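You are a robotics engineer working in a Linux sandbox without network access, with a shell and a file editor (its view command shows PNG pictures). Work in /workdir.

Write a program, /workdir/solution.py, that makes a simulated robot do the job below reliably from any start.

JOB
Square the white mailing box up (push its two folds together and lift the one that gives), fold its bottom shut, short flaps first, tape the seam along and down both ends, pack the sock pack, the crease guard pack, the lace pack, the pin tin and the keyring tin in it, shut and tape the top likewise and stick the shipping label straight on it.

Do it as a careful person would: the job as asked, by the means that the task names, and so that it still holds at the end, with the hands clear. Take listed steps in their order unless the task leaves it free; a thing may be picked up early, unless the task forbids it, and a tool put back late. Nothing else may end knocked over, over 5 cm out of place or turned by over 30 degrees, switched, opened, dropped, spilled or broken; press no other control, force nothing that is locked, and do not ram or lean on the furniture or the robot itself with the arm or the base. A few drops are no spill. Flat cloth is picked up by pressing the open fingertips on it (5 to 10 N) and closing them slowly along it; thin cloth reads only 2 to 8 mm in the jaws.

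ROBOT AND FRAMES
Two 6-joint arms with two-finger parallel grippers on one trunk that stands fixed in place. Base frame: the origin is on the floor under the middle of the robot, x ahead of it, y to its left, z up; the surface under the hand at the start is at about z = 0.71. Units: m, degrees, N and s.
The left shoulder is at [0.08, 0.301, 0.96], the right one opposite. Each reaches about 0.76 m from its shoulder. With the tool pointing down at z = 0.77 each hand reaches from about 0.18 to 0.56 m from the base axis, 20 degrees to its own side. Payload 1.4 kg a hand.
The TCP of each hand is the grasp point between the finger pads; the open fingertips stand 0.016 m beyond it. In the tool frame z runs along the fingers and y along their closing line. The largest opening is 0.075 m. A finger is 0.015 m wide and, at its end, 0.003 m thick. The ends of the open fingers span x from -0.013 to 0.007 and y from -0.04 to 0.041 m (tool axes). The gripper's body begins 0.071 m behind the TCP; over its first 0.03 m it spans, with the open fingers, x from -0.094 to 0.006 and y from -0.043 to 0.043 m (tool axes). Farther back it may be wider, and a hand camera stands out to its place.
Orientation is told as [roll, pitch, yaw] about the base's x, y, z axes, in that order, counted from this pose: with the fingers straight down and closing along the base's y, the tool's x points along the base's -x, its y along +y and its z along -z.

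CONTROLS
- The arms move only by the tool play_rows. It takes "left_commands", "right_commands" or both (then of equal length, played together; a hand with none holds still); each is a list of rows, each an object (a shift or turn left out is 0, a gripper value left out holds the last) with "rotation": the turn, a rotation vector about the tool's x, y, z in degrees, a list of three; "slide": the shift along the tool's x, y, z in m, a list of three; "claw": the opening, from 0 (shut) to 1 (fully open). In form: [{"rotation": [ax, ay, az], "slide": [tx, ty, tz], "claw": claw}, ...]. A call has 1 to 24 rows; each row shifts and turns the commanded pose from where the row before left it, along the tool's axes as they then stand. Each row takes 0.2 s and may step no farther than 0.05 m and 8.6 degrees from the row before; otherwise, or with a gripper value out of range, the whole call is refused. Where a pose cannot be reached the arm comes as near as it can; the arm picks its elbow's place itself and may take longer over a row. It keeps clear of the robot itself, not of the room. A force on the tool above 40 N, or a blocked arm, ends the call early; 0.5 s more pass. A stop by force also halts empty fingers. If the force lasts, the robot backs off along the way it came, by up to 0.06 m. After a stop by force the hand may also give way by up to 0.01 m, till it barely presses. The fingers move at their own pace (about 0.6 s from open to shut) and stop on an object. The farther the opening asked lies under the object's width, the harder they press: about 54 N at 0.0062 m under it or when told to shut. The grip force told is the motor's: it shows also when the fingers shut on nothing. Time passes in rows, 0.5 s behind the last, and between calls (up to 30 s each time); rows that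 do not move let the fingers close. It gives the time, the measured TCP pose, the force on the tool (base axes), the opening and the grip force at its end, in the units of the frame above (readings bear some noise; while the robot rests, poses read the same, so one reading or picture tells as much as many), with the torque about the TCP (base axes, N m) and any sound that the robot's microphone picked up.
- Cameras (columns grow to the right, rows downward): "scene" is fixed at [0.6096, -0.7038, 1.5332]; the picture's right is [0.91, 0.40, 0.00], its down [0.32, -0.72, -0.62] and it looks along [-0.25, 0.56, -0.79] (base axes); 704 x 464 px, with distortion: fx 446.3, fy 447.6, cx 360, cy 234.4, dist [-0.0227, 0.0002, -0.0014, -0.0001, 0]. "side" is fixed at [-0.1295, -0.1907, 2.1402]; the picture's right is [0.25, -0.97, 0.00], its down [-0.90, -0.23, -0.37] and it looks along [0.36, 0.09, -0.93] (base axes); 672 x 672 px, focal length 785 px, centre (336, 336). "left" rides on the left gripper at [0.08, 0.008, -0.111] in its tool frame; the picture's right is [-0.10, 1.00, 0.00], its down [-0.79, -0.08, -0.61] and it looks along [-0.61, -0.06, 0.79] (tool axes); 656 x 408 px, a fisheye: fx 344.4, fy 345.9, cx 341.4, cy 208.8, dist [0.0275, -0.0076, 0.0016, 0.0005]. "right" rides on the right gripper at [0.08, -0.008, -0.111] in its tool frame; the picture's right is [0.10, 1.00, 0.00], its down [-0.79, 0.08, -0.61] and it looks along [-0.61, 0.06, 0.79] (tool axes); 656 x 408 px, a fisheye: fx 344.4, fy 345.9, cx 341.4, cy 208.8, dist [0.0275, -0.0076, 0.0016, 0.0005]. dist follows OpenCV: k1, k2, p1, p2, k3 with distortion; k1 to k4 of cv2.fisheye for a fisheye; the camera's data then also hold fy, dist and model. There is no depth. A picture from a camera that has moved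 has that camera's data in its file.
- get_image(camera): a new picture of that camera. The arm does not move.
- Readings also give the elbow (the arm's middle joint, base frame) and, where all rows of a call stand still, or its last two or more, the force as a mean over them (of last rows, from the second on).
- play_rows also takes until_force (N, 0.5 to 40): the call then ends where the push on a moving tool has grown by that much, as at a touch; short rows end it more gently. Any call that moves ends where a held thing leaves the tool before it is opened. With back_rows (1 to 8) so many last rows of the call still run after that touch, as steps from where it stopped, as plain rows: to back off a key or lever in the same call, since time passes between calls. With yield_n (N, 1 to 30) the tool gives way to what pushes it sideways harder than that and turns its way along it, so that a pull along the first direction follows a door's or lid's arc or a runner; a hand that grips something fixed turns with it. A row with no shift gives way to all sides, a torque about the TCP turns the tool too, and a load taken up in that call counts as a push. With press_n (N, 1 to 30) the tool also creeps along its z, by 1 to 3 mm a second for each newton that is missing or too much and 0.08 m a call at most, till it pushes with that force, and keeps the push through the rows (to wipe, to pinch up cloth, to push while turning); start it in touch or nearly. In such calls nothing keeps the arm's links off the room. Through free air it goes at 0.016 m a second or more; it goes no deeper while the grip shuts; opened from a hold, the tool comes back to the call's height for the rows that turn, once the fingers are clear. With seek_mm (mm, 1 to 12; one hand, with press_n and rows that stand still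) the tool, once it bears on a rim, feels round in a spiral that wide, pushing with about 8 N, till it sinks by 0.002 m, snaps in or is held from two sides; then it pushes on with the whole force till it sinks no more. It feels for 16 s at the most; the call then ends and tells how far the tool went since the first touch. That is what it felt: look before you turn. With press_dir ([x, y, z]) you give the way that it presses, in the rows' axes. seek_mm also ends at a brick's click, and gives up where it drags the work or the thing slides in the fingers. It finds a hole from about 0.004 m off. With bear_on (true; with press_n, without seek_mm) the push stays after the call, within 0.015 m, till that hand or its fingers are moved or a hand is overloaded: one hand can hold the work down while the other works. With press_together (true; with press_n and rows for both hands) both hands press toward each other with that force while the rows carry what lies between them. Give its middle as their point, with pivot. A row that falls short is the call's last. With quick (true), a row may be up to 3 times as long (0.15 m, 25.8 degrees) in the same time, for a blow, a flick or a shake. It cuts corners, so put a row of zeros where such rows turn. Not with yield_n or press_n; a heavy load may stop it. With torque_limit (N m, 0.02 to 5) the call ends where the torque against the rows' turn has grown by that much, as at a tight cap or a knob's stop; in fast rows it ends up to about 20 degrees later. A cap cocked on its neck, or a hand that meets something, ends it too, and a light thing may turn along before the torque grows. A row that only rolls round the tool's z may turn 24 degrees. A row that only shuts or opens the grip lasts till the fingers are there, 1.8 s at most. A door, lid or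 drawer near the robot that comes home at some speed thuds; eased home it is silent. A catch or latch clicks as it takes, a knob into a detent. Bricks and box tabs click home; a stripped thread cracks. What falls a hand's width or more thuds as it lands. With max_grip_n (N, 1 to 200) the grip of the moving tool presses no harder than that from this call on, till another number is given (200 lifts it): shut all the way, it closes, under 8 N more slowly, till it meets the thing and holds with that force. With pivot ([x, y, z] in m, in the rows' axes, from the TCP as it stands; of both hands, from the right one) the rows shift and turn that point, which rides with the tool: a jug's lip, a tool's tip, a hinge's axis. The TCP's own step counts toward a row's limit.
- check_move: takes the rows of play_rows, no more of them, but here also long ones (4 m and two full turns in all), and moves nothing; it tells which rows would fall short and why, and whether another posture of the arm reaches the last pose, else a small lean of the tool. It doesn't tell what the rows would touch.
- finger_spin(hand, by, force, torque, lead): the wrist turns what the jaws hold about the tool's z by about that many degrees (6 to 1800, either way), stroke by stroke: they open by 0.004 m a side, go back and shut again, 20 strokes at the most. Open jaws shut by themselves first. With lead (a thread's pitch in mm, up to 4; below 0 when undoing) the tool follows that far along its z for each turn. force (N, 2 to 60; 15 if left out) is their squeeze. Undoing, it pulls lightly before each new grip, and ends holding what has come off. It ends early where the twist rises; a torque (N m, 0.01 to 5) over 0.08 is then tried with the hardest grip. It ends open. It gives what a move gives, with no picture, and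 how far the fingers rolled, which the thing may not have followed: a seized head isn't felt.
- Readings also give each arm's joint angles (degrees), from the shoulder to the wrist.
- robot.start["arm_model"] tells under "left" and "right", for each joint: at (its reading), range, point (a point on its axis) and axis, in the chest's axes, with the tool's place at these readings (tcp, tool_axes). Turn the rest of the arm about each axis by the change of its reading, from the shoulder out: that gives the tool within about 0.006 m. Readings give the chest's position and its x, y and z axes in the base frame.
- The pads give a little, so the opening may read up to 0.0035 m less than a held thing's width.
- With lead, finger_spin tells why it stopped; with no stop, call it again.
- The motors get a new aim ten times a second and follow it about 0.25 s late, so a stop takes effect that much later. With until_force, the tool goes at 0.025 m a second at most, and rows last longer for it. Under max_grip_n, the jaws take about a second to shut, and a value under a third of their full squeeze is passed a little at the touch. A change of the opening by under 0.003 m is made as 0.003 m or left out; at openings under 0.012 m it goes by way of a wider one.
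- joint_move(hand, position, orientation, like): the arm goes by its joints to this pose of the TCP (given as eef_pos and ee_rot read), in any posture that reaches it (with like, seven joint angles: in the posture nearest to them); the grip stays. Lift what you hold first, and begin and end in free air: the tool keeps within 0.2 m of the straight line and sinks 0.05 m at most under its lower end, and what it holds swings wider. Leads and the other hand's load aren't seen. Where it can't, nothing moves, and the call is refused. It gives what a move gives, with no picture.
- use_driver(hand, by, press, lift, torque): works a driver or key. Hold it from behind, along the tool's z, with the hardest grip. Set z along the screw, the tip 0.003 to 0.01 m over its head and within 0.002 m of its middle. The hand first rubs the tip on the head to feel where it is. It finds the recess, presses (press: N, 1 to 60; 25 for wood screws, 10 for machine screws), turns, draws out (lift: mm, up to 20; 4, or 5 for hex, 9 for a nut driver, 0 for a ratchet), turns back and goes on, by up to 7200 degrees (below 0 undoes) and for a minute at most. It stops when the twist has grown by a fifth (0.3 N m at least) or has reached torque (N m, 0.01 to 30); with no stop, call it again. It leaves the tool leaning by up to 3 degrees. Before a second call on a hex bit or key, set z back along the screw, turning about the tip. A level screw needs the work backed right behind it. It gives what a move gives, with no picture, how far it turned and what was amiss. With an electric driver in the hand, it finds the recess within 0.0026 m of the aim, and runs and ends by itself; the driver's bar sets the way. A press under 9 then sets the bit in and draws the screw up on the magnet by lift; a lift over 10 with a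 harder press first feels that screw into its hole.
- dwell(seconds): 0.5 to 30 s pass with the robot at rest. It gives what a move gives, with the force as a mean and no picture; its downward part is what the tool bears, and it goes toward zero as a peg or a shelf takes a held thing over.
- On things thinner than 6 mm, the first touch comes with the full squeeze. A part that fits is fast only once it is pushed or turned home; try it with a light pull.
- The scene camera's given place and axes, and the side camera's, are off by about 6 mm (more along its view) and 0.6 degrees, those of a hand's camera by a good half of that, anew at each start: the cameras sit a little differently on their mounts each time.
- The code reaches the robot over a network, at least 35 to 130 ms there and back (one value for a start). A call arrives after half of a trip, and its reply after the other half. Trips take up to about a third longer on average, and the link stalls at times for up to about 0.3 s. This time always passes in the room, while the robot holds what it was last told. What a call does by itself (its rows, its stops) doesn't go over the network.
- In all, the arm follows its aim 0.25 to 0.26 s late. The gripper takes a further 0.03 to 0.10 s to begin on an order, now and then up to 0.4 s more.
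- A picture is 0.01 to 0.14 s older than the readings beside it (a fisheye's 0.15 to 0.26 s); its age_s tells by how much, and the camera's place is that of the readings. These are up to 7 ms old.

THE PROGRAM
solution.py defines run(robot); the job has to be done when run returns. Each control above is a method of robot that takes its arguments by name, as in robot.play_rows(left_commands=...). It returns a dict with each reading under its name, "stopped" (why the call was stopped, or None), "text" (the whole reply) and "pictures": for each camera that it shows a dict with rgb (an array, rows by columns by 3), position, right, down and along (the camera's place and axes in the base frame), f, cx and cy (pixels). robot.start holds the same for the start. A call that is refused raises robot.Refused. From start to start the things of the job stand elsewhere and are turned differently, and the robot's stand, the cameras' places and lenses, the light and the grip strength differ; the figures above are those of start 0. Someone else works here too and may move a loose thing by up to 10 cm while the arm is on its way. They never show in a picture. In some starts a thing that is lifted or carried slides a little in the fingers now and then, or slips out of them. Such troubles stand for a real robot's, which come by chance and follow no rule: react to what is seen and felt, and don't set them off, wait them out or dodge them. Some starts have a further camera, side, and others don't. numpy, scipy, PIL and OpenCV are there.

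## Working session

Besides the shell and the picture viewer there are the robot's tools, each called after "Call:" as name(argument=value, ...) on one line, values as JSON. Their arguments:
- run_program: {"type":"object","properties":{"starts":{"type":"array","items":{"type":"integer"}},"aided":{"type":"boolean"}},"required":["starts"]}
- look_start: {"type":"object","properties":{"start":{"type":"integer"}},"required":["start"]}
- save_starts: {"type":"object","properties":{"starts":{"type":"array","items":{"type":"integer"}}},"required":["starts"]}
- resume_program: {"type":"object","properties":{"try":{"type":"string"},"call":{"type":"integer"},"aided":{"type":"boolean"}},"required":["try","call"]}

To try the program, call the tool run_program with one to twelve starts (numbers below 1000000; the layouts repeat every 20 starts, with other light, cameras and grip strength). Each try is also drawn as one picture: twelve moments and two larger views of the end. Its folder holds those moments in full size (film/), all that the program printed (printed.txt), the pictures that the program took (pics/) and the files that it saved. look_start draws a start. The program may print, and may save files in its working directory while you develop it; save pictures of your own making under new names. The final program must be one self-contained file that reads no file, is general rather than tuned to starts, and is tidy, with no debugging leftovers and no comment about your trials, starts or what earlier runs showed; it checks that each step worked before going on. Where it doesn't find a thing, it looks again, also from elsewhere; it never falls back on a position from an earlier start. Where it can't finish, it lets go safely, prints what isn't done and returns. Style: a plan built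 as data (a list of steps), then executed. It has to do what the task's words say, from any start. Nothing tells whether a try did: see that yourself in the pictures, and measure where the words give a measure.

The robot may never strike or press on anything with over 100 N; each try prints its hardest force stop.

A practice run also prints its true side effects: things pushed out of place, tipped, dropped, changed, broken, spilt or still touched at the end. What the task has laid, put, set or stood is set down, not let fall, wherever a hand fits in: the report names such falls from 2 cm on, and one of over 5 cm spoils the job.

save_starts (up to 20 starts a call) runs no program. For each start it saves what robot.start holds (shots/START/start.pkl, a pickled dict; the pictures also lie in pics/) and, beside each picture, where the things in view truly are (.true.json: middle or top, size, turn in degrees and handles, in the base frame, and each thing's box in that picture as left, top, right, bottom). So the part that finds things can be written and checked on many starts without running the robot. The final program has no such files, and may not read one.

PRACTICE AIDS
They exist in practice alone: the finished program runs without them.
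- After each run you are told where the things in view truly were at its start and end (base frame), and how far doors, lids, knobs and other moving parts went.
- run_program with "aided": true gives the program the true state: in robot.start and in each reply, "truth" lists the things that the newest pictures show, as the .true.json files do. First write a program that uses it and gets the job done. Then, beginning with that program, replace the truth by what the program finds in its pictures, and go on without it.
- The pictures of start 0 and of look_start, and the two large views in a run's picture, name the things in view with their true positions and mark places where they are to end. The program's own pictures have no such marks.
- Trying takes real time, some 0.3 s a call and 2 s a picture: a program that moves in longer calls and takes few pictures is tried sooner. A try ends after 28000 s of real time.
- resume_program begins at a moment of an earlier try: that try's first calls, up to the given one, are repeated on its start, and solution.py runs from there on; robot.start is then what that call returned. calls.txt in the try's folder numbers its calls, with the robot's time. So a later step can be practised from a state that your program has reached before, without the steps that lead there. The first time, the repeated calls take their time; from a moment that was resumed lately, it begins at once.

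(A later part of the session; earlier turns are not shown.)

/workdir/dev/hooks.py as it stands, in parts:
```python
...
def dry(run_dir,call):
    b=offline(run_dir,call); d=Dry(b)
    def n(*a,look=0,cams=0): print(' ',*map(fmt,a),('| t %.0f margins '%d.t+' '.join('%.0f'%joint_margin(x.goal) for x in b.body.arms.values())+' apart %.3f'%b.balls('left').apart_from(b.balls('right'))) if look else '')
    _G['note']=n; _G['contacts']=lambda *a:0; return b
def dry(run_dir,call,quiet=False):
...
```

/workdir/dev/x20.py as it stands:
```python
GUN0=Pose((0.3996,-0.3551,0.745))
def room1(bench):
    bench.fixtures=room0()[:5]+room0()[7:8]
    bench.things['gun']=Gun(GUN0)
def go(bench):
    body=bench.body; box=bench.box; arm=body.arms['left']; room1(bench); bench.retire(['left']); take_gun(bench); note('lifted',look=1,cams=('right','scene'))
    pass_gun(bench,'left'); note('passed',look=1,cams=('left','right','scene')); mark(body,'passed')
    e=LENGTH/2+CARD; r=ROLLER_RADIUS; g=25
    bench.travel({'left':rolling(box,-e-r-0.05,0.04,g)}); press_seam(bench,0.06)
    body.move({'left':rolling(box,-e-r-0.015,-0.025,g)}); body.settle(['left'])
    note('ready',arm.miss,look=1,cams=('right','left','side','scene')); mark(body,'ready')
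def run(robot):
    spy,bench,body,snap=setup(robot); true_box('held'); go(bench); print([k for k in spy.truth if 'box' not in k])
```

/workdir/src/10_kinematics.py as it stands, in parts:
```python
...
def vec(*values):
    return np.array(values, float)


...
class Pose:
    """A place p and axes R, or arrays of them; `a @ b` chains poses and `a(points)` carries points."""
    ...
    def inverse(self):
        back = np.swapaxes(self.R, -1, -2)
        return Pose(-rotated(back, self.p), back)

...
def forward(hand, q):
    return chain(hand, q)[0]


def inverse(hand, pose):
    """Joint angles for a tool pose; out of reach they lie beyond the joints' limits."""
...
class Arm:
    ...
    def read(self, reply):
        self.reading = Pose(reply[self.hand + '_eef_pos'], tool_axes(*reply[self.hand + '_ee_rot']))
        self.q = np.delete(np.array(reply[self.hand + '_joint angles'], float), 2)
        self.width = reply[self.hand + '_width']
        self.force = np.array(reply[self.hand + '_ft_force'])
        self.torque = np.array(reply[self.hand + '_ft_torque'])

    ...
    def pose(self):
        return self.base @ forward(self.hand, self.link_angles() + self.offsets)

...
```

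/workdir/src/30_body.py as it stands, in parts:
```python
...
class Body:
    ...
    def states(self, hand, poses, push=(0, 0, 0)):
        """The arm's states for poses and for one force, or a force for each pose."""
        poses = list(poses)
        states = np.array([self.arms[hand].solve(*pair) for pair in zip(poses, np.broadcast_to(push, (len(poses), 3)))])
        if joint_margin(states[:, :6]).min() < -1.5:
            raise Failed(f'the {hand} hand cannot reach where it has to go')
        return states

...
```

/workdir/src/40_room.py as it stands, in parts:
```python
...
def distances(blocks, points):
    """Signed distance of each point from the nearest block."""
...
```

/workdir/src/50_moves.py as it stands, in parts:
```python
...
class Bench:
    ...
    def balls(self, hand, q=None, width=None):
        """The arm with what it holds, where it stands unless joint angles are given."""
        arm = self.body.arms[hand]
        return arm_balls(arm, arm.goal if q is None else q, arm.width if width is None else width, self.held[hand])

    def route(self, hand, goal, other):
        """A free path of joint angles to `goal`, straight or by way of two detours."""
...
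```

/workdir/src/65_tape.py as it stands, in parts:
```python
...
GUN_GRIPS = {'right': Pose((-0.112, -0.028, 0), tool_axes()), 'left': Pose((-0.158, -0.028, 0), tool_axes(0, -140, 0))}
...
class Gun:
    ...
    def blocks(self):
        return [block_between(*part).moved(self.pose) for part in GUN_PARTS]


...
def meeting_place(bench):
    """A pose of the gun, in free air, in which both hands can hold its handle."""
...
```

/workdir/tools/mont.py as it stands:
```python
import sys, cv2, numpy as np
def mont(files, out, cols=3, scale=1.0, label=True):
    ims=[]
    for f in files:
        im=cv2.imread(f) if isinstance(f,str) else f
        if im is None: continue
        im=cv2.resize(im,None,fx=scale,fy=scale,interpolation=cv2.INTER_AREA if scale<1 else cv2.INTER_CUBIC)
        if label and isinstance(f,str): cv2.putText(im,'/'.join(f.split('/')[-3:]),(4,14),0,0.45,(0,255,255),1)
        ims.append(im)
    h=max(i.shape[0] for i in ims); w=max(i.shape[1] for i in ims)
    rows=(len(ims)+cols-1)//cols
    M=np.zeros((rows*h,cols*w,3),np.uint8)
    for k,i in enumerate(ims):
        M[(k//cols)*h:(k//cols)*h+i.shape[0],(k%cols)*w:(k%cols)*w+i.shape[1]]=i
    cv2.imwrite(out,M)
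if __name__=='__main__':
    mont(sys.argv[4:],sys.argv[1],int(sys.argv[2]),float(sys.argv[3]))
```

View /workdir/runs/055_start40/film.png

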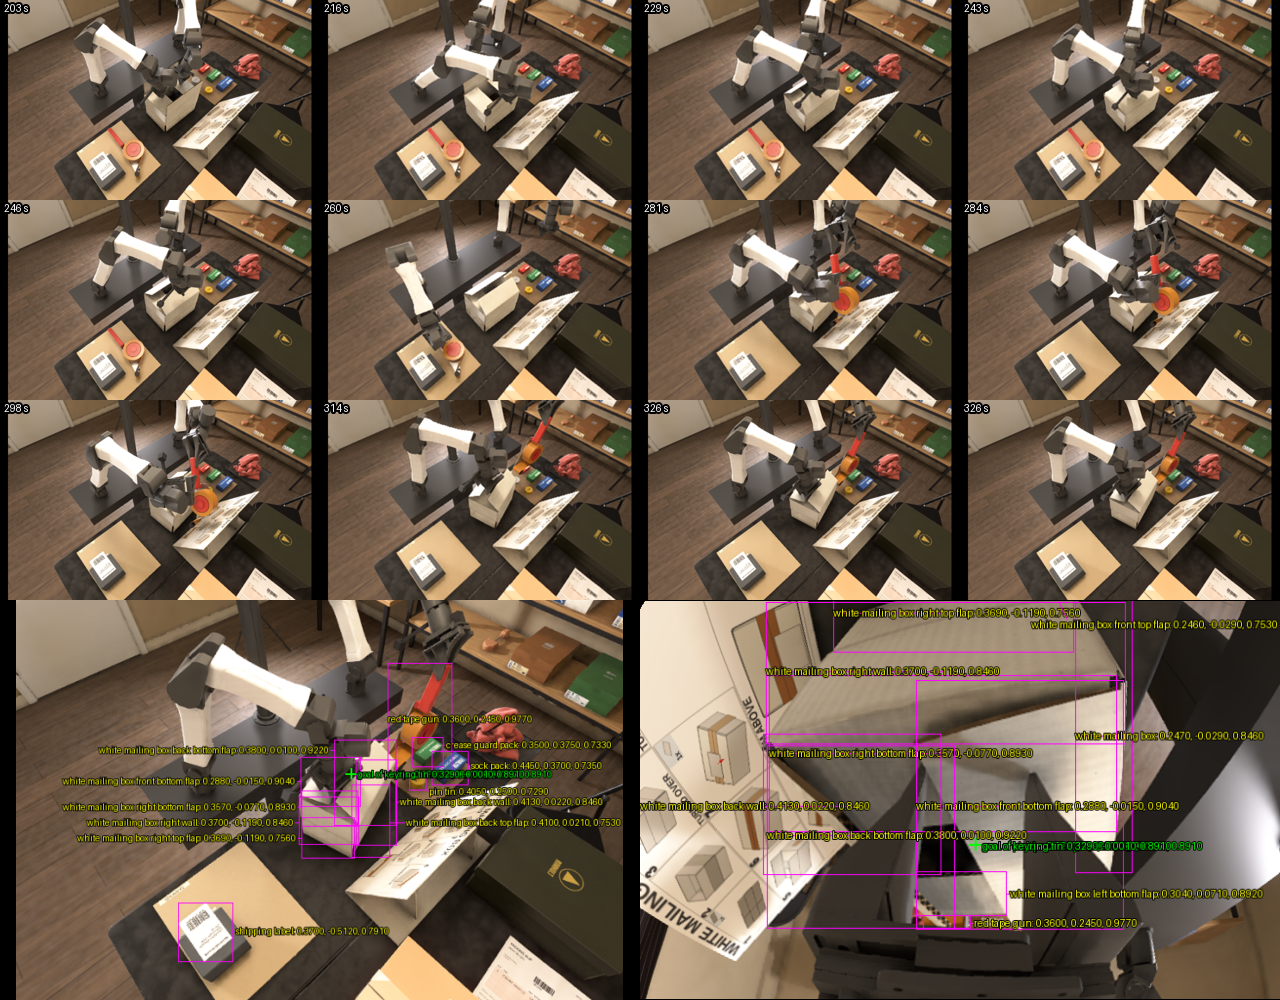

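```bash
cd /workdir && sed -n '128,200p' runs/055_start40/calls.txt | cut -c1-200; ls runs/055_start40/pics | grep png | tr '\n' ' '; cat src/62_flaps.py src/60_box.py; cat dev/hooks.py
```

```text
128 245.1 s play_rows
129 245.9 s play_rows
130 246.1 s get_image
131 246.2 s get_image
132 252.1 s play_rows
133 257.7 s play_rows
134 258.7 s play_rows
135 260.0 s play_rows
136 261.6 s play_rows
137 263.6 s play_rows
138 265.9 s play_rows
139 266.0 s get_image
140 266.1 s get_image
141 272.4 s play_rows
142 277.7 s play_rows
143 278.7 s play_rows
144 279.9 s play_rows
145 281.2 s play_rows
146 282.4 s play_rows
147 283.8 s play_rows
148 283.9 s get_image
149 284.1 s get_image
150 284.2 s get_image
151 285.3 s play_rows
152 286.5 s play_rows
153 287.7 s play_rows
154 289.0 s play_rows
155 290.2 s play_rows
156 291.8 s play_rows
157 294.0 s play_rows
158 295.9 s play_rows
159 297.3 s play_rows
160 297.4 s get_image
161 297.6 s get_image
162 297.7 s get_image
163 302.6 s play_rows
164 309.5 s play_rows
165 311.3 s play_rows
166 312.4 s play_rows
167 313.6 s play_rows
168 315.2 s play_rows
169 316.7 s play_rows
170 318.7 s play_rows
171 319.9 s play_rows
172 321.0 s play_rows
173 322.2 s play_rows
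174 323.4 s play_rows
175 324.6 s play_rows
176 325.9 s play_rows
177 326.0 s get_image
178 326.1 s get_image
179 326.3 s get_image
180 326.4 s get_image
163_scene.png 164_side.png 173_right.png 174_scene.png 183_left.png 184_right.png 185_scene.png 195_left.png 196_right.png 197_scene.png 213_right.png 214_left.png 215_side.png 216_scene.png 

# ---------------------------------------------------------------- folding the flaps

FLAP_SET, OVER_BEND, TUCK = 0.61, 153.0, 50.0
SEAM_WIDTH, SEAM_FORCE = 0.046, 13.0


def leaning(toward, angle, camera):
    """Tool axes of a hand that points down and leans toward a side, with its camera on a given side."""
    return axes_from(-Z * cos(angle) - unit(toward) * sin(angle), camera)


def between(first, last, step):
    return np.linspace(first, last, int(np.max(np.abs(np.subtract(last, first))) / step) + 2)


class Sweep(NamedTuple):
    """Shut fingertips that follow an upper flap round its crease, `aside` from the flap's middle."""
    box: Box
    side: tuple
    axes: np.ndarray
    aside: np.ndarray = 0 * Z

    def inward(self, angles):
        return -self.box.flap(self.side, 1, angles).axis(1)

    def poses(self, angles, gap=0.0):
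        spot = self.box.flap(self.side, 1, angles)((0, CARD / 2 + gap, 0.068)) + self.aside
        return touching(spot, self.inward(angles), self.axes)

    def reached(self, tool):
        angles = np.arange(-90.0, 170.0)
        return angles[np.argmin(np.linalg.norm(self.poses(angles)(TIP) - tool(TIP), axis=-1))]


def sweep_flaps(body, sweeps, limits, force):
    """Push flaps, one for each hand, to their limits, evenly so that the light box stays where it is.

    A hand that lags gets more force and no farther aim, since its fingertips would slide down to the crease."""
    aims = {hand: sweep.box.flaps[sweep.side, 1] for hand, sweep in sweeps.items()}
    starts, forces = dict(aims), dict.fromkeys(sweeps, force)
    body.move({hand: sweep.poses(aims[hand]) for hand, sweep in sweeps.items()}, step=0.008)
    for _ in range(36):
        reached = {hand: sweep.reached(body.pose(hand)) for hand, sweep in sweeps.items()}
        note('sweep', *aims.values(), '|', *reached.values(), '|', *forces.values()) #DEV
        behind = min((angle for hand, angle in reached.items() if angle < limits[hand] - 4), default=None)
        if behind is None:
            return
        paths, pushes = {}, {}
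        for hand, sweep in sweeps.items():
            forces[hand] = np.clip(forces[hand] + np.clip((aims[hand] - reached[hand] - 2) / 5, -1, 1), force / 2, 2.2 * force)
            angles = np.linspace(aims[hand], np.clip(behind + (10 if behind < 55 else 22), aims[hand], limits[hand]), 4)[1:]
            paths[hand], aims[hand] = sweep.poses(angles), angles[-1]
            pushes[hand] = times(forces[hand] * np.clip((angles - starts[hand]) / 15, 0, 1), sweep.inward(angles))
        body.must(body.follow(paths, pushes))
    raise Failed('a flap is jammed')


def crease_flaps(bench, sweeps, limits, force):
    """Fold two opposite flaps in, hold them until their creases take a set, and let them spring back."""
    body = bench.body
    bench.travel({hand: sweep.poses(bench.box.flaps[sweep.side, 1], 0.02) for hand, sweep in sweeps.items()}, claw=0)
    body.settle(HANDS, 0.003)
    sweep_flaps(body, sweeps, limits, force)
    note('creased', look=1) #DEV
    body.call('dwell', seconds=10)
    clear = {hand: FLAP_SET * limit - 10 for hand, limit in limits.items()}
    body.follow({hand: sweep.poses(between(limits[hand], clear[hand], 10), 0.004) for hand, sweep in sweeps.items()})
    body.move({hand: sweep.poses(clear[hand], 0.02) for hand, sweep in sweeps.items()})
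    for hand, sweep in sweeps.items():
        bench.box = bench.box.folded([sweep.side], FLAP_SET * (limits[hand] - 3))


def fold_short_flaps(bench, left_limit=OVER_BEND):
    """Bent far enough into the box, a short flap comes back to lie flat."""
    outward = {hand: SIDE[hand] * bench.box.pose.axis(0) for hand in HANDS}
    sweeps = {hand: Sweep(bench.box, side, leaning(outward[hand], 30, outward[hand])) for hand, side in zip(HANDS, SHORT_SIDES)}
    crease_flaps(bench, sweeps, {'left': left_limit, 'right': OVER_BEND}, 3.5)


def fold_long_flaps(bench):
    along, toward = bench.box.pose.axis(0), bench.box.pose.axis(1)
    sweeps = {'left': Sweep(bench.box, NEAR, leaning(along + 0.6 * toward, 36, along)),
              'right': Sweep(bench.box, FAR, leaning(-along - 0.25 * toward, 36, -along))}
    crease_flaps(bench, sweeps, dict.fromkeys(HANDS, 88.0), 6.0)


def pinched(box, angles, axes):
    """The right hand's pose on the right corner of the far flap; `axes` count from the flap's."""
    return box.flap(FAR, 1, angles) @ Pose((LENGTH / 2 - 0.022, 0, FLAP - 0.016), axes)


def tuck_far_flap(bench):
    """Turn the far flap over the left short one, which the left hand holds flat; from then on it keeps that flap down.

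    A push with one hand would send the box away, so the right hand pinches the flap and turns it."""
    body, box = bench.body, bench.box
    angles, toward = np.linspace(0, TUCK, 4), box.pose.axis(1)
    boxes = [box.folded([FAR], angle) for angle in angles]
    axes = bench.posture('right', partial(pinched, box, angles), boxes, axes_from(vec(-sin(45), 0, -cos(45)), -Z), (35, 0, 0), 0.01)
    short, grip = Sweep(box, LEFT, leaning(toward, 10, toward), 0.04 * toward), pinched(box, 0.0, axes)
    bench.travel({'right': grip @ Pose(-0.045 * Z), 'left': short.poses(box.flaps[LEFT, 1], 0.025)}, claw={'left': 0, 'right': 0.03})
    body.settle(['right'])
    body.move({'right': grip}, step=0.012)
    body.grip(['right'], 0)
    sweep_flaps(body, {'left': short}, {'left': 98.0}, 3.5)
    body.must(body.follow({'right': pinched(box, between(0, TUCK, 4), axes)}, {'right': -3 * Z}, rest=2))
    body.call('dwell', seconds=8)
    body.follow({'right': pinched(box, between(TUCK, FLAP_SET * TUCK, 5), axes)})
    body.grip(['right'], 0.02)
    body.move({'left': short.poses(90.0, 0.05), 'right': body.goal('right') @ Pose(-0.05 * Z)}, step=0.012)
    bench.box = box.folded([LEFT], 86.0).folded([FAR], FLAP_SET * TUCK)


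def press_seam(bench, place):
    """With one finger on each long flap, the right hand presses both shut, `place` to the right of the middle."""
    body, box = bench.body, bench.box
    outward = -box.pose.axis(0)
    shut = touching(box.pose((-place, 0, DECK)), -Z, leaning(outward, 14, outward))
    bench.travel({'right': shut.shifted(0.07 * Z)}, claw=0.066)
    body.settle(['right'])
    body.move({'right': shut.shifted(0.04 * Z)}, step=0.01)
    body.move({'right': shut.shifted(0.022 * Z)}, {'right': -SEAM_FORCE / 2 * Z}, step=0.005, claw=SEAM_WIDTH)
    body.move({'right': shut}, {'right': -SEAM_FORCE * Z}, step=0.005, rest=2)
    bench.box = box.folded(LONG_SIDES, 90.0)


# ---------------------------------------------------------------- turning the box over

CLAMP_FORCE, CLAMP_WIDTH, CLAMP_LEAN = 8.0, 0.05, 15.0


def resting_height(R):
    """How high the middle of the box is when it rests with these axes: on a wall, on its top flaps or on its bottom."""
    if abs(R[2, 2]) < 0.7:
        return TABLE + WIDTH / 2 + CARD
    return TABLE + HEIGHT / 2 + (FLAP if R[2, 2] < 0 else CARD)


def clamp_path(bench, hand, poses, share, spot):
    """Tool poses that keep both fingertips on a short wall while the box passes through `poses`.

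    The fingertips grip only while they stand nearly square on the card."""
    arm = bench.body.arms[hand]
    end = np.sign(poses[0].axis(0)[1]) * SIDE[hand]
    blocks, own = bench.obstacles('box'), bench.box.at(Pose()).blocks()

    def tools(rows, at=slice(None)):
        spin, first, bulge, last = rows.T[..., None]
        lean = first + (last - first) * share[at] + 4 * bulge * share[at] * (1 - share[at])
        R = poses[at].R @ rx(spin) @ ry(np.clip(lean, -CLAMP_LEAN, CLAMP_LEAN) - 90 * end)
        return touching(poses[at](spot + end * (LENGTH / 2 + CARD) * X), -end * poses[at].axis(0), R, CLAMP_WIDTH)

    def score(rows, at=slice(None, None, 4)):
        q = arm.roughly(tools(rows, at))
        balls = bench.balls(hand, q, CLAMP_WIDTH)
        margins = joint_margin(q) / 8, balls.clear_of(blocks) / 0.015, balls.without_tips().seen_from(poses[at]).clear_of(own) / 0.008
        return np.min(margins, axis=(0, 2)) - np.abs(np.diff(q, axis=1)).max(axis=(1, 2)) / 300

    span = vec(180, CLAMP_LEAN, 8, CLAMP_LEAN)
    best, margin = search(score, -span, span, count=120)
    note('clamp', hand, best, margin) #DEV
    return tools(best[None])[0]


def carry_box(bench, goal, spot):
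    """Clamp the box between both hands, at a spot of its short walls, and bring it to a pose, just above the table."""
    body, start = bench.body, bench.box.pose
    distance, angle = start.gap(goal)
    share = np.r_[0, np.linspace(0, 1, 4 * int(max(angle / 9, distance / 0.03, 1)) + 3), 1]
    steps = [start.toward(goal, s) for s in share]
    points = bench.box.at(Pose()).points()
    heights = [TABLE - step(points)[:, 2].min() + step.p[2] + 0.006 for step in steps]
    poses = Pose([(*step.p[:2], z) for step, z in zip(steps, [start.p[2], *heights[1:-1], goal.p[2]])], np.array([step.R for step in steps]))
    paths = {hand: clamp_path(bench, hand, poses, share, spot) for hand in HANDS}
    inward = {hand: -SIDE[hand] * np.sign(start.axis(0)[1]) * poses.axis(0) for hand in HANDS}
    push = {hand: CLAMP_FORCE * inward[hand] + 0.55 * Z for hand in HANDS}
    bench.travel({hand: paths[hand][0].shifted(-0.02 * inward[hand][0]) for hand in HANDS}, claw=CLAMP_WIDTH)
    body.settle(HANDS)
    body.move({hand: paths[hand][0] for hand in HANDS}, step=0.008)
    body.move({hand: paths[hand][0] for hand in HANDS}, {hand: push[hand][0] for hand in HANDS}, rest=2)
    body.must(body.follow({hand: paths[hand][1:] for hand in HANDS}, {hand: push[hand][1:] for hand in HANDS}))
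    contacts('carried') #DEV
    body.move({hand: paths[hand][-1].shifted(-0.002 * Z) for hand in HANDS}, rest=1)
    body.move({hand: paths[hand][-1].shifted(-0.025 * inward[hand][-1]) for hand in HANDS}, step=0.006)
    bench.box.pose = goal


def roll_box(bench, centre, way=1):
    """Tip the box over by a quarter turn. The fingertips press toward the face that comes up, so that its weight helps."""
    start = bench.box.pose
    axes = turn(90 * way * start.axis(0) * np.sign(start.axis(0)[1])) @ start.R
    carry_box(bench, Pose((*centre[:2], resting_height(axes)), axes), (start.R[2] + axes[2]) * (0, 0.03, 0.012))


def shift_box(bench, centre, direction):
    """Set the upright box down at a place, its length in a direction."""
    carry_box(bench, Pose((*centre[:2], bench.box.pose.p[2]), rz(direction)), 0.02 * Z)

# ================= DEV ONLY
import os,sys,pickle,time,glob,json,traceback
np.set_printoptions(precision=3,suppress=True,linewidth=200)
_G=globals()
class _P(pickle.Pickler):
    def persistent_id(s,o):
        if isinstance(o,type) and _G.get(o.__name__) is o and o.__module__==_P.__module__: return o.__name__
class _U(pickle.Unpickler):
    def persistent_load(s,n): return _G[n]
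def pdump(o,f):
    with open(f,'wb') as h: _P(h).dump(o)
def pload(f):
    with open(f,'rb') as h: return _U(h).load()
class Spy:
    def __init__(s,robot):
        s.r=robot; s.start=robot.start; s.Refused=robot.Refused; s.last=robot.start; s.truth={}; s.n=0; s.note(robot.start); s.body=None; s.extra={}
        s.log='/workdir/state/%d_%d.log'%(time.time(),os.getpid())
    def __reduce__(s): return (dict,())
    def note(s,r):
        for t in r.get('truth') or []: s.truth[t['name'].replace('white mailing ','')]=t
    def __getattr__(s,name):
        f=getattr(s.r,name)
        def g(**kw):
            r=f(**kw); s.note(r); s.n+=1
            if 'time' in r:
                s.last=r
                if s.body is not None: s.dump()
            ex={k:v for k,v in r.items() if not(k.endswith(('_eef_pos','_ee_rot','_ft_force','_ft_torque','_width','_grip_force','_joint angles','_elbow','_mean force')) or k in('stopped','text','time','truth','pictures','chest position','chest axes','taken') or 'allow a turn' in k or k=='stops so far')}
            if ex or r.get('stopped'): print('  !!',s.n,r.get('time'),name,ex,r.get('stopped'))
            return r
        return g
    def dump(s):
        import io
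        b=io.BytesIO(); _P(b).dump((s.body,s.extra)); r=s.last
        with open(s.log,'ab') as h: pickle.dump((np.r_[r['left_eef_pos'],r['right_eef_pos']],r['time'],s.n,b.getvalue()),h)
def mark(body,tag): body.robot.dump(); print('== MARK',tag,'call',body.robot.n,'time',body.robot.last['time'],flush=True)
def load_state(spy):
    import io
    best=None; here=np.r_[spy.start['left_eef_pos'],spy.start['right_eef_pos']]
    for f in sorted(glob.glob('/workdir/state/*.log'))[::-1][:60]:
        with open(f,'rb') as h:
            while True:
                try: p,t,n,b=pickle.load(h)
                except Exception: break
                d=np.abs(p-here).max()+abs(t-spy.start['time'])*1e-3
                if best is None or d<=best[0]-(0 if best[3]==f else 1e-9): best=(d,n,b,f)
        if best and best[0]<3e-4: break
    if best is None or best[0]>0.003: body,extra,n=pload(glob.glob('/workdir/state/*_t64.pkl')[0])[0],{},41; assert abs(spy.start['time']-64)<1,best and best[0]
    else: body,extra=_U(io.BytesIO(best[2])).load(); n=best[1]
    body.robot=spy; spy.n=n; spy.body=body; spy.extra=extra
    for a in body.arms.values(): a.read(spy.start)
    print('== RESUMED',n); return body,extra
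def tell(body,tag='',hands=HANDS):
    for h in hands:
        a=body.arms[h]; g=body.goal(h); p=a.pose
        print('  ',tag,h[0],'at',p.p,'err mm',((p.p-g.p)*1000).round(1),'deg',turn_vector(p.R@g.R.T).round(1),'dq',(a.q-a.goal).round(1),'F',a.force,'w',a.width)
def box_truth(body,tag=''):
    T=body.robot.truth; b=T.get('box',{}); g=lambda n:'%.0f'%T['box '+n]['now'] if 'box '+n in T else '?'
    print(' ',tag,'| box',b.get('centre'),b.get('yaw'),b.get('tilt'),'sq',g('right wall'),*[e[0].upper()+':'+','.join(g(f'{w} {e} flap') for w in('left','right','front','back')) for e in('bottom','top')])
def gaze(body,hand,target,dist,az,el,px=(330,110),rolls=range(-180,180,15)):
    """tool pose that puts target at pixel px, camera at dist from target in direction az/el"""
    arm=body.arms[hand]; d=vec(cos(az)*cos(el),sin(az)*cos(el),sin(el)); c=np.array(target)+dist*d
    b=(np.array(px)-[341,209])/345.; r=np.linalg.norm(b); ray=arm.mount.R@np.r_[b*np.sin(r)/r,np.cos(r)]
    A=axes_from(ray,X); best=None
    for ro in rolls:
        R=turn(-d*ro)@axes_from(-d,-Z if el<80 else -X)@A.T
        P=Pose(c-R@arm.mount.p,R); m=joint_margin(arm.roughly(P))
        low=min(P((0,y,0.016))[2] for y in(-.04,.04)); low=min(low,*(P((-0.094,y,-0.071))[2] for y in(-.04,.04)))
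        if low<0.80: m-=100
        if best is None or m>best[0]: best=(m,P,ro)
    return best
def crop(v,c,half=60,s=5,g=0.7,step=10):
    x0,y0=int(c[0]-half),int(c[1]-half)
    M=np.array([[s,0,-x0*s],[0,s,-y0*s]],float)
    im=cv2.warpAffine(cv2.cvtColor(v.rgb,cv2.COLOR_RGB2BGR),M,(2*half*s,2*half*s),flags=cv2.INTER_CUBIC); im=(255*(im/255.)**g).astype(np.uint8)
    for k in range(-(-x0//step)*step,x0+2*half,step): cv2.line(im,((k-x0)*s,0),((k-x0)*s,6),(0,255,255)); k%(2*step) or cv2.putText(im,str(k),((k-x0)*s-12,18),0,0.4,(0,255,255))
    for k in range(-(-y0//step)*step,y0+2*half,step): cv2.line(im,(0,(k-y0)*s),(6,(k-y0)*s),(0,255,255)); k%(2*step) or cv2.putText(im,str(k),(8,(k-y0)*s+4),0,0.4,(0,255,255))
    return im,(lambda p:tuple(np.round((np.array(p)-[x0,y0])*s).astype(int).tolist()))
def tri(obs):
    A=np.zeros((3,3));b=np.zeros(3)
    for v,px in obs:
        r=v.pose.R@v.bearings(np.array(px,float)); P=np.eye(3)-np.outer(r,r); A+=P; b+=P@v.pose.p
    p=np.linalg.solve(A,b); return p,[np.linalg.norm(v.project(p)-px).round(1) for v,px in obs]
class Film(list):
    def __init__(s,body): s.body=body
    def __call__(s,n,tag=''):
        b=s.body; v=b.look(n); v.tag=tag; v.hands={h:b.pose(h) for h in HANDS}; v.truth=dict(b.robot.truth); s.append(v); pdump(list(s),'views.pkl'); return v
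def est_force(body,h):
    a=body.arms[h]; tool,pts,ax=chain(h,a.q); J=cross(ax,tool(TIP)-pts); tau=(inverse(h,a.aim)-a.q)*STIFFNESS; w=1/(DEAD_BAND*STIFFNESS)
    return np.linalg.lstsq(J*w[:,None],tau*w,rcond=None)[0]
def tips(body): return ' '.join('%s %s F%s'%(h[0],body.pose(h)(TIP),est_force(body,h).round(1)) for h in HANDS)
def room0():
    card=Block(Pose((0.50,0.03,0.71),ry(32))@Pose((0.05,0,0.15)),(0.1,0.42,0.3))
    return [block_between((0.16,-1,0.6),(1,1,0.71)),card,block_between((0.2,0.2,0.7),(0.5,0.45,0.716)),block_between((0.23,0.225,0.7),(0.48,0.43,0.755)),
        block_between((0.2,-0.585,0.7),(0.55,-0.295,0.716)),block_between((0.345,-0.41,0.7),(0.455,-0.30,0.772)),block_between((0.21,-0.395,0.7),(0.52,-0.37,0.765)),block_between((0.33,-0.565,0.7),(0.45,-0.46,0.792))]+ROBOT_BLOCKS
SIDES={'left':(1,0),'right':(-1,0),'front':(0,-1),'back':(0,1)}
def truth_box(T,guess=None,say=True):
    T={k:t for k,t in T.items()}; obs=[]; box=Box(Pose())
    for n in ('box right wall','box left wall'):
        if n in T: box.corner=180-T[n]['now']
    if 'box back wall' in T: box.corner=T['box back wall']['now']
    if guess is not None: box.flaps=dict(guess.flaps)
    for n,sd in SIDES.items():
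        k='box' if n=='front' else f'box {n} wall'
        if k in T: obs.append((box.wall(sd)[0](CARD/2*Y),T[k]['centre']))
        for e,en in ((-1,'bottom'),(1,'top')):
            k=f'box {n} {en} flap'
            if k in T: box.flaps[sd,e]=T[k]['now']; obs.append((box.flap(sd,e)((0,0,FLAP/2)),T[k]['centre']))
    a,b=(np.array(v) for v in zip(*obs)); r,rs=Rotation.align_vectors(b-b.mean(0),a-a.mean(0)); R=r.as_matrix()
    box.pose=Pose(b.mean(0)-R@a.mean(0),R)
    if say: print('   box',box.pose.p,'u',R[:,0].round(2),'w',R[:,2].round(2),'yaw %.1f corner %.1f'%(heading(R[:,0]),box.corner),'fit mm %.1f/%d'%(np.abs(box.pose(a)-b).max()*1000,len(a)),*[e+':'+','.join('%.0f'%box.flaps[sd,k] for sd in SIDES.values()) for e,k in(('B',-1),('T',1))])
    return box
def see(bench,snap,tag='',cams=('scene','side')):
    spy=bench.body.robot; spy.truth={}
    for c in cams:
        if c in spy.start['pictures'] or c in bench.body.fixed or c in HANDS: snap(c,tag)
    print(' ',tag,end=''); bench.box=truth_box(spy.truth,bench.box); return bench.box
def get_bench(spy):
    body,extra=load_state(spy)
    if 'bench' not in extra:
        b=extra['bench']=Bench(body); b.fixtures=room0()[:-2]
    return extra['bench'],body,extra
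def new_bench(spy):
    body=Body(spy); spy.body=body; b=Bench(body); b.fixtures=room0()[:-2]; spy.extra['bench']=b; spy.extra['views']=None
    survey(body); return b,body,spy.extra
DEV={}
def fmt(a):
    if isinstance(a,(float,np.floating)): return '%.4g'%a
    return str(a)
def note(*a,look=0,cams=('scene',)):
    if 'snap' not in DEV: return
    print(' ',*map(fmt,a),end='' if look else '\n')
    if look:
        spy=DEV['spy']; spy.truth={}
        for c in cams: DEV['snap'](c,str(a[0]))
        try: return truth_box(spy.truth)
        except Exception as e: print(' no box',e)
def setup(robot,new=False):
    spy=Spy(robot); box0=truth_box(spy.truth,say=False) if new else None
    bench,body,extra=(new_bench if new else get_bench)(spy)
    if new: bench.box=box0
    DEV.update(spy=spy,snap=Film(body),bench=bench); return spy,bench,body,DEV['snap']
def true_box(tag='',up=True):
    b=DEV['bench']; b.box=None; see(b,DEV['snap'],tag)
    if up and abs(b.box.pose.R[2,2])>0.7: b.box=b.box.upright()
    return b.box
def contacts(tag):
    if 'snap' not in DEV: return
    spy=DEV['spy']; spy.truth={}; DEV['snap']('scene',tag); b=truth_box(spy.truth,say=False); body=DEV['bench'].body; o=[]
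    for h in HANDS:
        w=b.wall((int(np.sign(b.pose.R[1,0]*SIDE[h])),0))[0]; P=body.pose(h); o+=[h[0],(w.inverse()(P(TIP))*1000).round(0),(P.R.T@-w.axis(1))[:2].round(2),body.arms[h].force[1]]
    print(' ',tag,*o,'c',b.pose.p,'u',b.pose.R[:,0].round(2),'rot %.0f cor %.0f'%(angle_of(b.pose.R[0,2],-b.pose.R[2,2]),b.corner))
def offline(run_dir,call):
    import io
    t=float([l for l in open(run_dir+'/calls.txt') if l.split()[0]==str(call)][0].split()[1])
    for f in sorted(glob.glob('/workdir/state/*.log'))[::-1]:
        with open(f,'rb') as h:
            while True:
                try: p,tt,n,b=pickle.load(h)
                except Exception: break
                if abs(n-call)<8 and abs(tt-t)<0.11: return _U(io.BytesIO(b)).load()[1]['bench']

Arm.contact=TIP; Arm.push=np.zeros(3)
class Dry:
    """perfect robot for offline checks"""
    Refused=KeyError
    def __init__(s,bench): s.b=bench; s.t=0; s.w={h:bench.body.arms[h].width for h in HANDS}; s.n=0; s.log=[]; bench.body.robot=s
    def reply(s):
        r={'stopped':None}; s.n+=1
        for h,a in s.b.body.arms.items():
            P=forward(h,a.goal); e=Rotation.from_matrix(P.R@np.diag([-1.,1,-1])).as_euler('xyz',degrees=True)
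            r.update({h+'_eef_pos':P.p,h+'_ee_rot':e,h+'_joint angles':np.insert(a.goal,2,0),h+'_width':s.w[h],h+'_ft_force':-a.push,h+'_ft_torque':0*Z})
        s.log.append({h:(a.goal.copy(),s.w[h]) for h,a in s.b.body.arms.items()}); return r
    def play_rows(s,**kw):
        for h in HANDS:
            for r in kw.get(h+'_commands',[]): s.w[h]=r.get('claw',s.w[h]/0.075)*0.075
        s.t+=0.5+0.2*max(len(kw.get(h+'_commands',[])) for h in HANDS); return s.reply()
    def dwell(s,seconds): s.t+=seconds; return s.reply()
def dry(run_dir,call):
    b=offline(run_dir,call); d=Dry(b)
    def n(*a,look=0,cams=0): print(' ',*map(fmt,a),('| t %.0f margins '%d.t+' '.join('%.0f'%joint_margin(x.goal) for x in b.body.arms.values())+' apart %.3f'%b.balls('left').apart_from(b.balls('right'))) if look else '')
    _G['note']=n; _G['contacts']=lambda *a:0; return b
def dry(run_dir,call,quiet=False):
    b=offline(run_dir,call); d=Dry(b); W=d.worst={}
    def n(*a,look=0,cams=0):
        if not quiet:
            print(' ',*map(fmt,a),('| t %.0f '%d.t+' '.join('%s %.0f'%kv for kv in W.items())) if look else '')
            if look: W.clear()
    play=_G.setdefault('_play',Body.play)
    def p(s,goals,claw=None,**kw):
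        count=max(len(x) for x in goals.values()); B={}
        def low(k,v): W[k]=min(W.get(k,999),float(np.min(v)))
        for h,a in s.arms.items():
            q=stretched([a.state,*goals.get(h,[a.state])],count)[:,:6]; B[h]=b.balls(h,q)
            if h in goals: low('j'+h[0],joint_margin(q)); low('room'+h[0],1000*B[h].without_tips().clear_of(ROBOT_BLOCKS+b.fixtures))
        low('apart',1000*B['left'].apart_from(B['right'])); return play(s,goals,claw,**kw)
    Body.play=p; _G['note']=n; _G['contacts']=lambda *a:0; return b
```

```bash
cd /workdir && cat tools/v dev/env.py; R=runs/055_start40 tools/v 3 0.6 183 184 185 195 196 197 213 214 215
```

```text
#!/usr/bin/env python3
# tools/v cols scale idx... : montage of the latest run's saved views (views.pkl)
exec(open('/workdir/dev/env.py').read())
d=os.environ.get('R') or sorted(glob.glob('/workdir/runs/*'))[-1]
V=pload(d+'/views.pkl'); idx=[int(i) for i in sys.argv[3:]] or range(len(V)); ims=[]
for i in idx:
    im=cv2.cvtColor(V[i].rgb,cv2.COLOR_RGB2BGR); g=float(os.environ.get('G',1)); im=(255*(im/255.)**g).astype(np.uint8)
    if V[i].name in('scene','side'): im=cv2.resize(im,None,fx=408/im.shape[0],fy=408/im.shape[0],interpolation=cv2.INTER_AREA)
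    cv2.putText(im,'%d %s %s'%(i,V[i].name,getattr(V[i],'tag','')),(4,18),0,0.6,(0,255,255),2); ims.append(im)
mont(ims,'/workdir/view/a.png',int(sys.argv[1]),float(sys.argv[2])); print(len(V))
import glob,os
os.environ['OPENBLAS_NUM_THREADS']='1'
for _f in sorted(glob.glob('/workdir/src/*.py'))+['/workdir/dev/hooks.py']: exec(compile(open(_f).read(),_f,'exec'))
sys.path.insert(0,'/workdir/tools')
from mont import montTraceback (most recent call last):
  File "/workdir/tools/v", line 7, in <module>
    im=cv2.cvtColor(V[i].rgb,cv2.COLOR_RGB2BGR); g=float(os.environ.get('G',1)); im=(255*(im/255.)**g).astype(np.uint8)
                    ~^^^
IndexError: list index out of range
```

View /workdir/view/a.png

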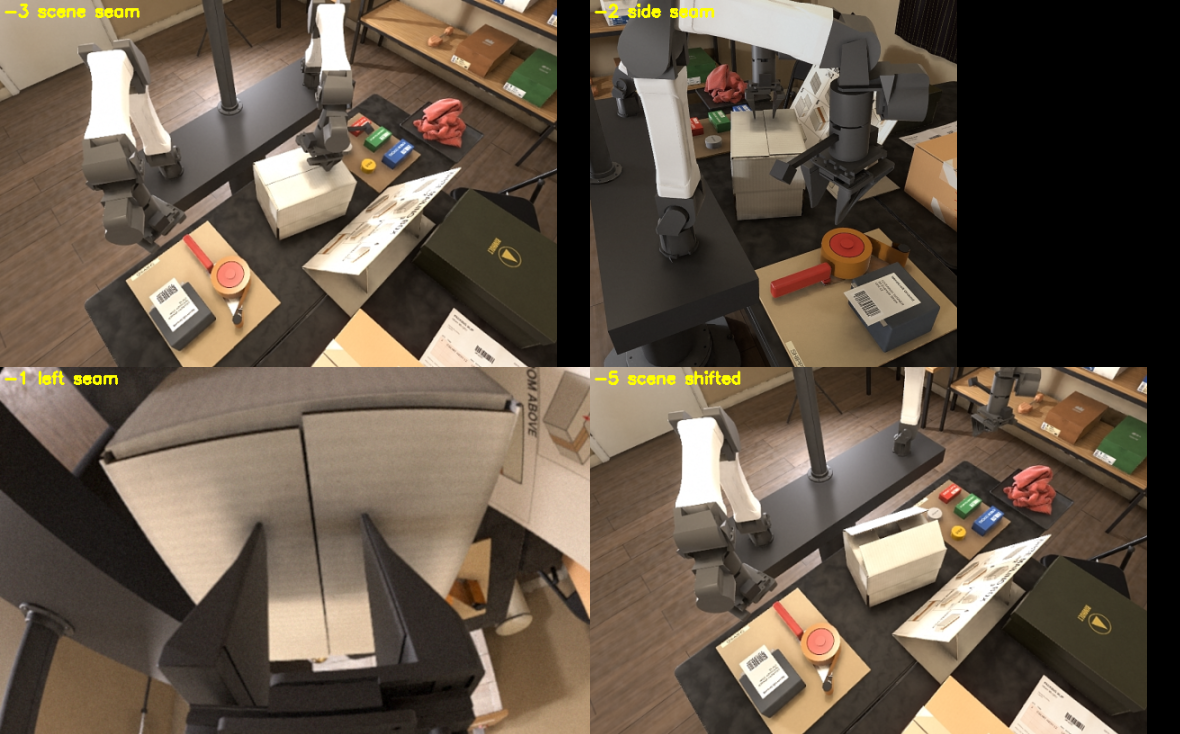

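```bash
cd /workdir && R=runs/055_start40 tools/v 3 0.62 4 5 6 7 8 9 10 11 12
```

```text
14
```

View /workdir/view/a.png

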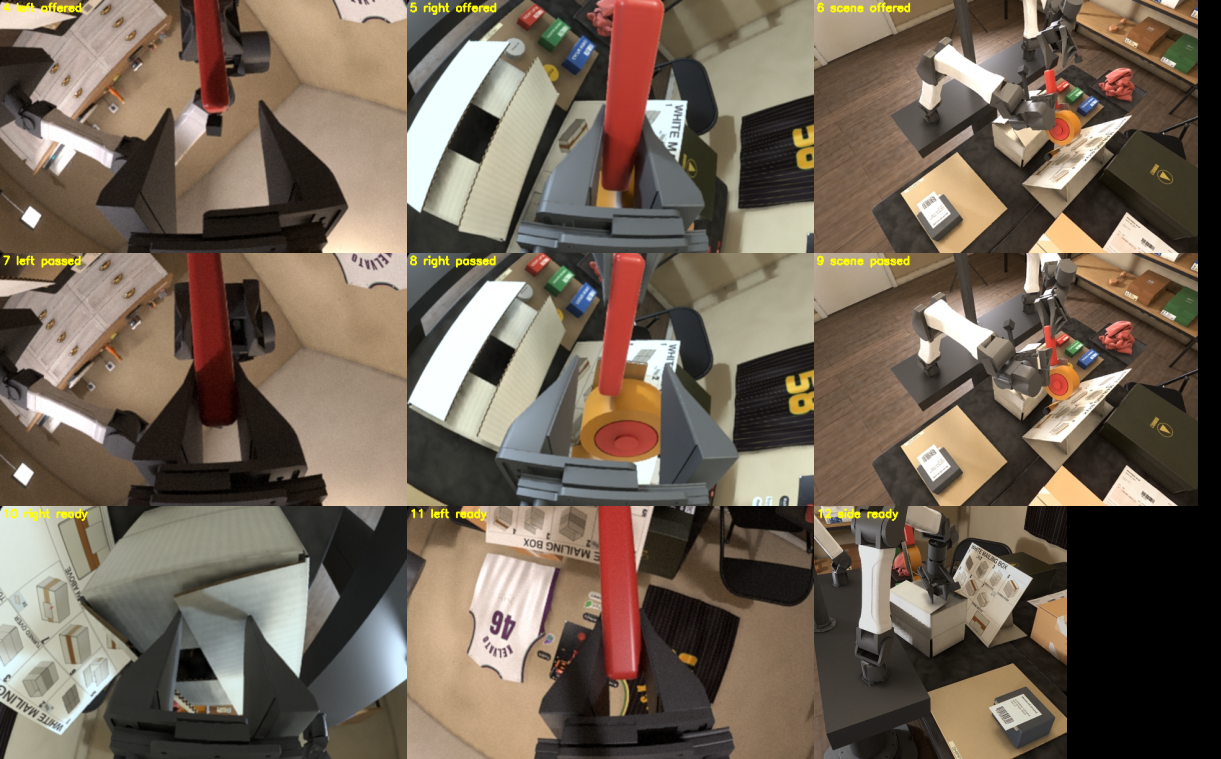

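```bash
cd /workdir && cat dev/t5.py; cat > dev/t6.py <<'E'
exec(open('/workdir/dev/env.py').read())
exec(open('/workdir/dev/x20.py').read())
b=dry('/workdir/runs/055_start40',138); body=b.body
print(b.box.pose.p,b.box.flaps)
gun=meeting_place(b); g=body.states('right',[gun@GUN_GRIPS['right']])[0,:6]
P=b.route('right',g,b.balls('left'))
for q in P[:,:6]:
    B=b.balls('right',q); d=distances(b.box.blocks(),B.centres)-B.radii; k=d.argmin(); T=forward('right',q); G=T@GUN_GRIPS['right'].inverse()
    print(q.round(),T.p,'%.3f'%d.min(),k,B.centres[k],'handle %.3f'%distances(b.box.blocks(),G(vec(-.19,-.028,0))[None]).min())
E
python3 dev/t6.py
```

```text
exec(open('/workdir/dev/env.py').read()); exec(open('/workdir/dev/x20.py').read()); mark=lambda *a:0
b=dry('runs/054_start40',129); b.box=Box(Pose((0.338,-0.029,0.846),rz(87))).folded(SHORT_SIDES,90).folded(LONG_SIDES,52); go(b); a=b.body.arms['left']
for g in (-30,-10,10,20,30,40):
    print(g,[int(joint_margin(a.roughly(rolling(b.box,x,0.012,g)))) for x in (-0.14,-0.07,0,0.07,0.14,0.2)],[int(1000*b.balls('left',a.roughly(rolling(b.box,x,0.012,g))).apart_from(b.balls('right'))) for x in (-0.14,-0.1,-0.07,-0.04,0)])Traceback (most recent call last):
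  File "/workdir/dev/t6.py", line 3, in <module>
    b=dry('/workdir/runs/055_start40',138); body=b.body
  File "/workdir/dev/hooks.py", line 185, in dry
    b=offline(run_dir,call); d=Dry(b); W=d.worst={}
                               ~~~^^^
  File "/workdir/dev/hooks.py", line 168, in __init__
    def __init__(s,bench): s.b=bench; s.t=0; s.w={h:bench.body.arms[h].width for h in HANDS}; s.n=0; s.log=[]; bench.body.robot=s
                                                    ^^^^^^^^^^
AttributeError: 'NoneType' object has no attribute 'body'
```

```bash
cd /workdir && sed -i 's/if abs(n-call)<8 and abs(tt-t)<0.11/if abs(n-call)<60 and abs(tt-t)<0.11/' dev/hooks.py && python3 dev/t6.py
```

```text
[ 0.338 -0.029  0.846] {((1, 0), -1): 0.0, ((1, 0), 1): 91.1, ((-1, 0), -1): 0.0, ((-1, 0), 1): 90.4, ((0, 1), -1): 0.8, ((0, 1), 1): 51.5, ((0, -1), -1): 0.3, ((0, -1), 1): 50.3}
  meet [  0.532  -0.042   1.039 -30.96   45.     51.254] 1.071 
[-17.  13. 122.  40.  89. -12.] [ 0.322 -0.384  0.842] 0.154 31 [ 0.425 -0.341  0.854] handle 0.230
[-16.  14. 118.  37.  89.  -6.] [ 0.356 -0.385  0.853] 0.169 31 [ 0.461 -0.352  0.874] handle 0.221
[-15.  15. 114.  35.  89.   1.] [ 0.39  -0.384  0.865] 0.182 28 [ 0.286 -0.352  0.951] handle 0.211
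[-14.  15. 110.  33.  89.   8.] [ 0.423 -0.383  0.881] 0.169 28 [ 0.315 -0.341  0.956] handle 0.201
[-13.  16. 107.  30.  89.  15.] [ 0.456 -0.38   0.899] 0.156 28 [ 0.345 -0.329  0.965] handle 0.189
[-14.  16. 104.  31.  85.  21.] [ 0.469 -0.371  0.913] 0.147 28 [ 0.36  -0.319  0.979] handle 0.171
[-16.  17. 102.  34.  78.  27.] [ 0.474 -0.359  0.926] 0.143 28 [ 0.367 -0.31   0.998] handle 0.151
[-17.  17.  99.  36.  71.  34.] [ 0.478 -0.349  0.942] 0.146 28 [ 0.373 -0.304  1.02 ] handle 0.138
[-19.  17.  97.  39.  64.  40.] [ 0.481 -0.34   0.961] 0.156 28 [ 0.379 -0.301  1.046] handle 0.134
[-20.  18.  95.  42.  58.  46.] [ 0.484 -0.332  0.983] 0.172 28 [ 0.385 -0.301  1.073] handle 0.141
[-22.  18.  92.  44.  51.  53.] [ 0.486 -0.327  1.007] 0.195 28 [ 0.39  -0.306  1.103] handle 0.157
[-17.  19.  90.  44.  48.  57.] [ 0.495 -0.289  1.02 ] 0.178 2 [ 0.492 -0.281  1.006] handle 0.151
[-12.  20.  88.  44.  45.  61.] [ 0.5   -0.248  1.033] 0.162 2 [ 0.496 -0.239  1.019] handle 0.151
[-7. 21. 86. 45. 43. 66.] [ 0.5   -0.207  1.045] 0.154 2 [ 0.496 -0.197  1.033] handle 0.159
[-3. 22. 84. 45. 40. 70.] [ 0.496 -0.166  1.058] 0.154 6 [ 0.482 -0.169  1.053] handle 0.169
[ 2. 23. 82. 45. 37. 74.] [ 0.489 -0.126  1.071] 0.153 33 [ 0.55  -0.179  1.023] handle 0.179
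[ 7. 24. 80. 45. 35. 79.] [ 0.477 -0.087  1.084] 0.147 33 [ 0.539 -0.132  1.03 ] handle 0.189
[12. 24. 78. 45. 32. 83.] [ 0.461 -0.049  1.097] 0.134 37 [ 0.563 -0.126  0.97 ] handle 0.201
[17. 25. 76. 45. 29. 87.] [ 0.442 -0.013  1.11 ] 0.114 37 [ 0.54  -0.076  0.973] handle 0.213
```

```bash
cd /workdir && cat > dev/t6.py <<'E'
exec(open('/workdir/dev/env.py').read())
exec(open('/workdir/dev/x20.py').read())
b=dry('/workdir/runs/055_start40',141); body=b.body
gun=meeting_place(b); g=body.states('left',[gun@GUN_GRIPS['left']@Pose(-0.06*Z)])[0,:6]
P=b.route('left',g,b.balls('right'))
for q in P[::2,:6]:
    B=b.balls('left',q); d=distances(b.box.blocks(),B.centres)-B.radii; k=d.argmin(); T=forward('left',q)
    print(q.round(),T.p,'%.3f'%d.min(),k,B.centres[k])
E
python3 dev/t6.py; grep -n '!!' runs/055_start40/printed.txt; ls runs/055_start40 runs/055_start40/film; cat runs/055_start40/*.json 2>/dev/null | head -20
```

```text
  meet [  0.532  -0.042   1.039 -30.96   45.     51.254] 1.071 
[-27.  -1. 103.  68.  83. -43.] [0.303 0.433 0.989] 0.306 18 [0.35  0.382 1.088]
[-18.  -4. 106.  55.  75. -42.] [0.365 0.387 0.995] 0.271 18 [0.377 0.334 1.104]
[-10.  -7. 110.  42.  68. -41.] [0.413 0.325 1.015] 0.236 8 [0.406 0.31  1.054]
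[ -1. -10. 113.  28.  61. -41.] [0.44  0.251 1.045] 0.192 0 [0.452 0.239 1.047]
[  7. -13. 117.  15.  53. -40.] [0.44  0.173 1.083] 0.164 2 [0.449 0.165 1.078]
[ 16. -16. 120.   1.  46. -39.] [0.413 0.099 1.125] 0.163 28 [0.391 0.223 1.08 ]
runs/055_start40:
calls.txt
film
film.png
pics
printed.txt
solution.py
views.pkl

runs/055_start40/film:
00_203s.png
01_216s.png
02_229s.png
03_243s.png
04_246s.png
05_260s.png
06_281s.png
07_284s.png
08_298s.png
09_314s.png
10_326s.png
11_326s.png
```

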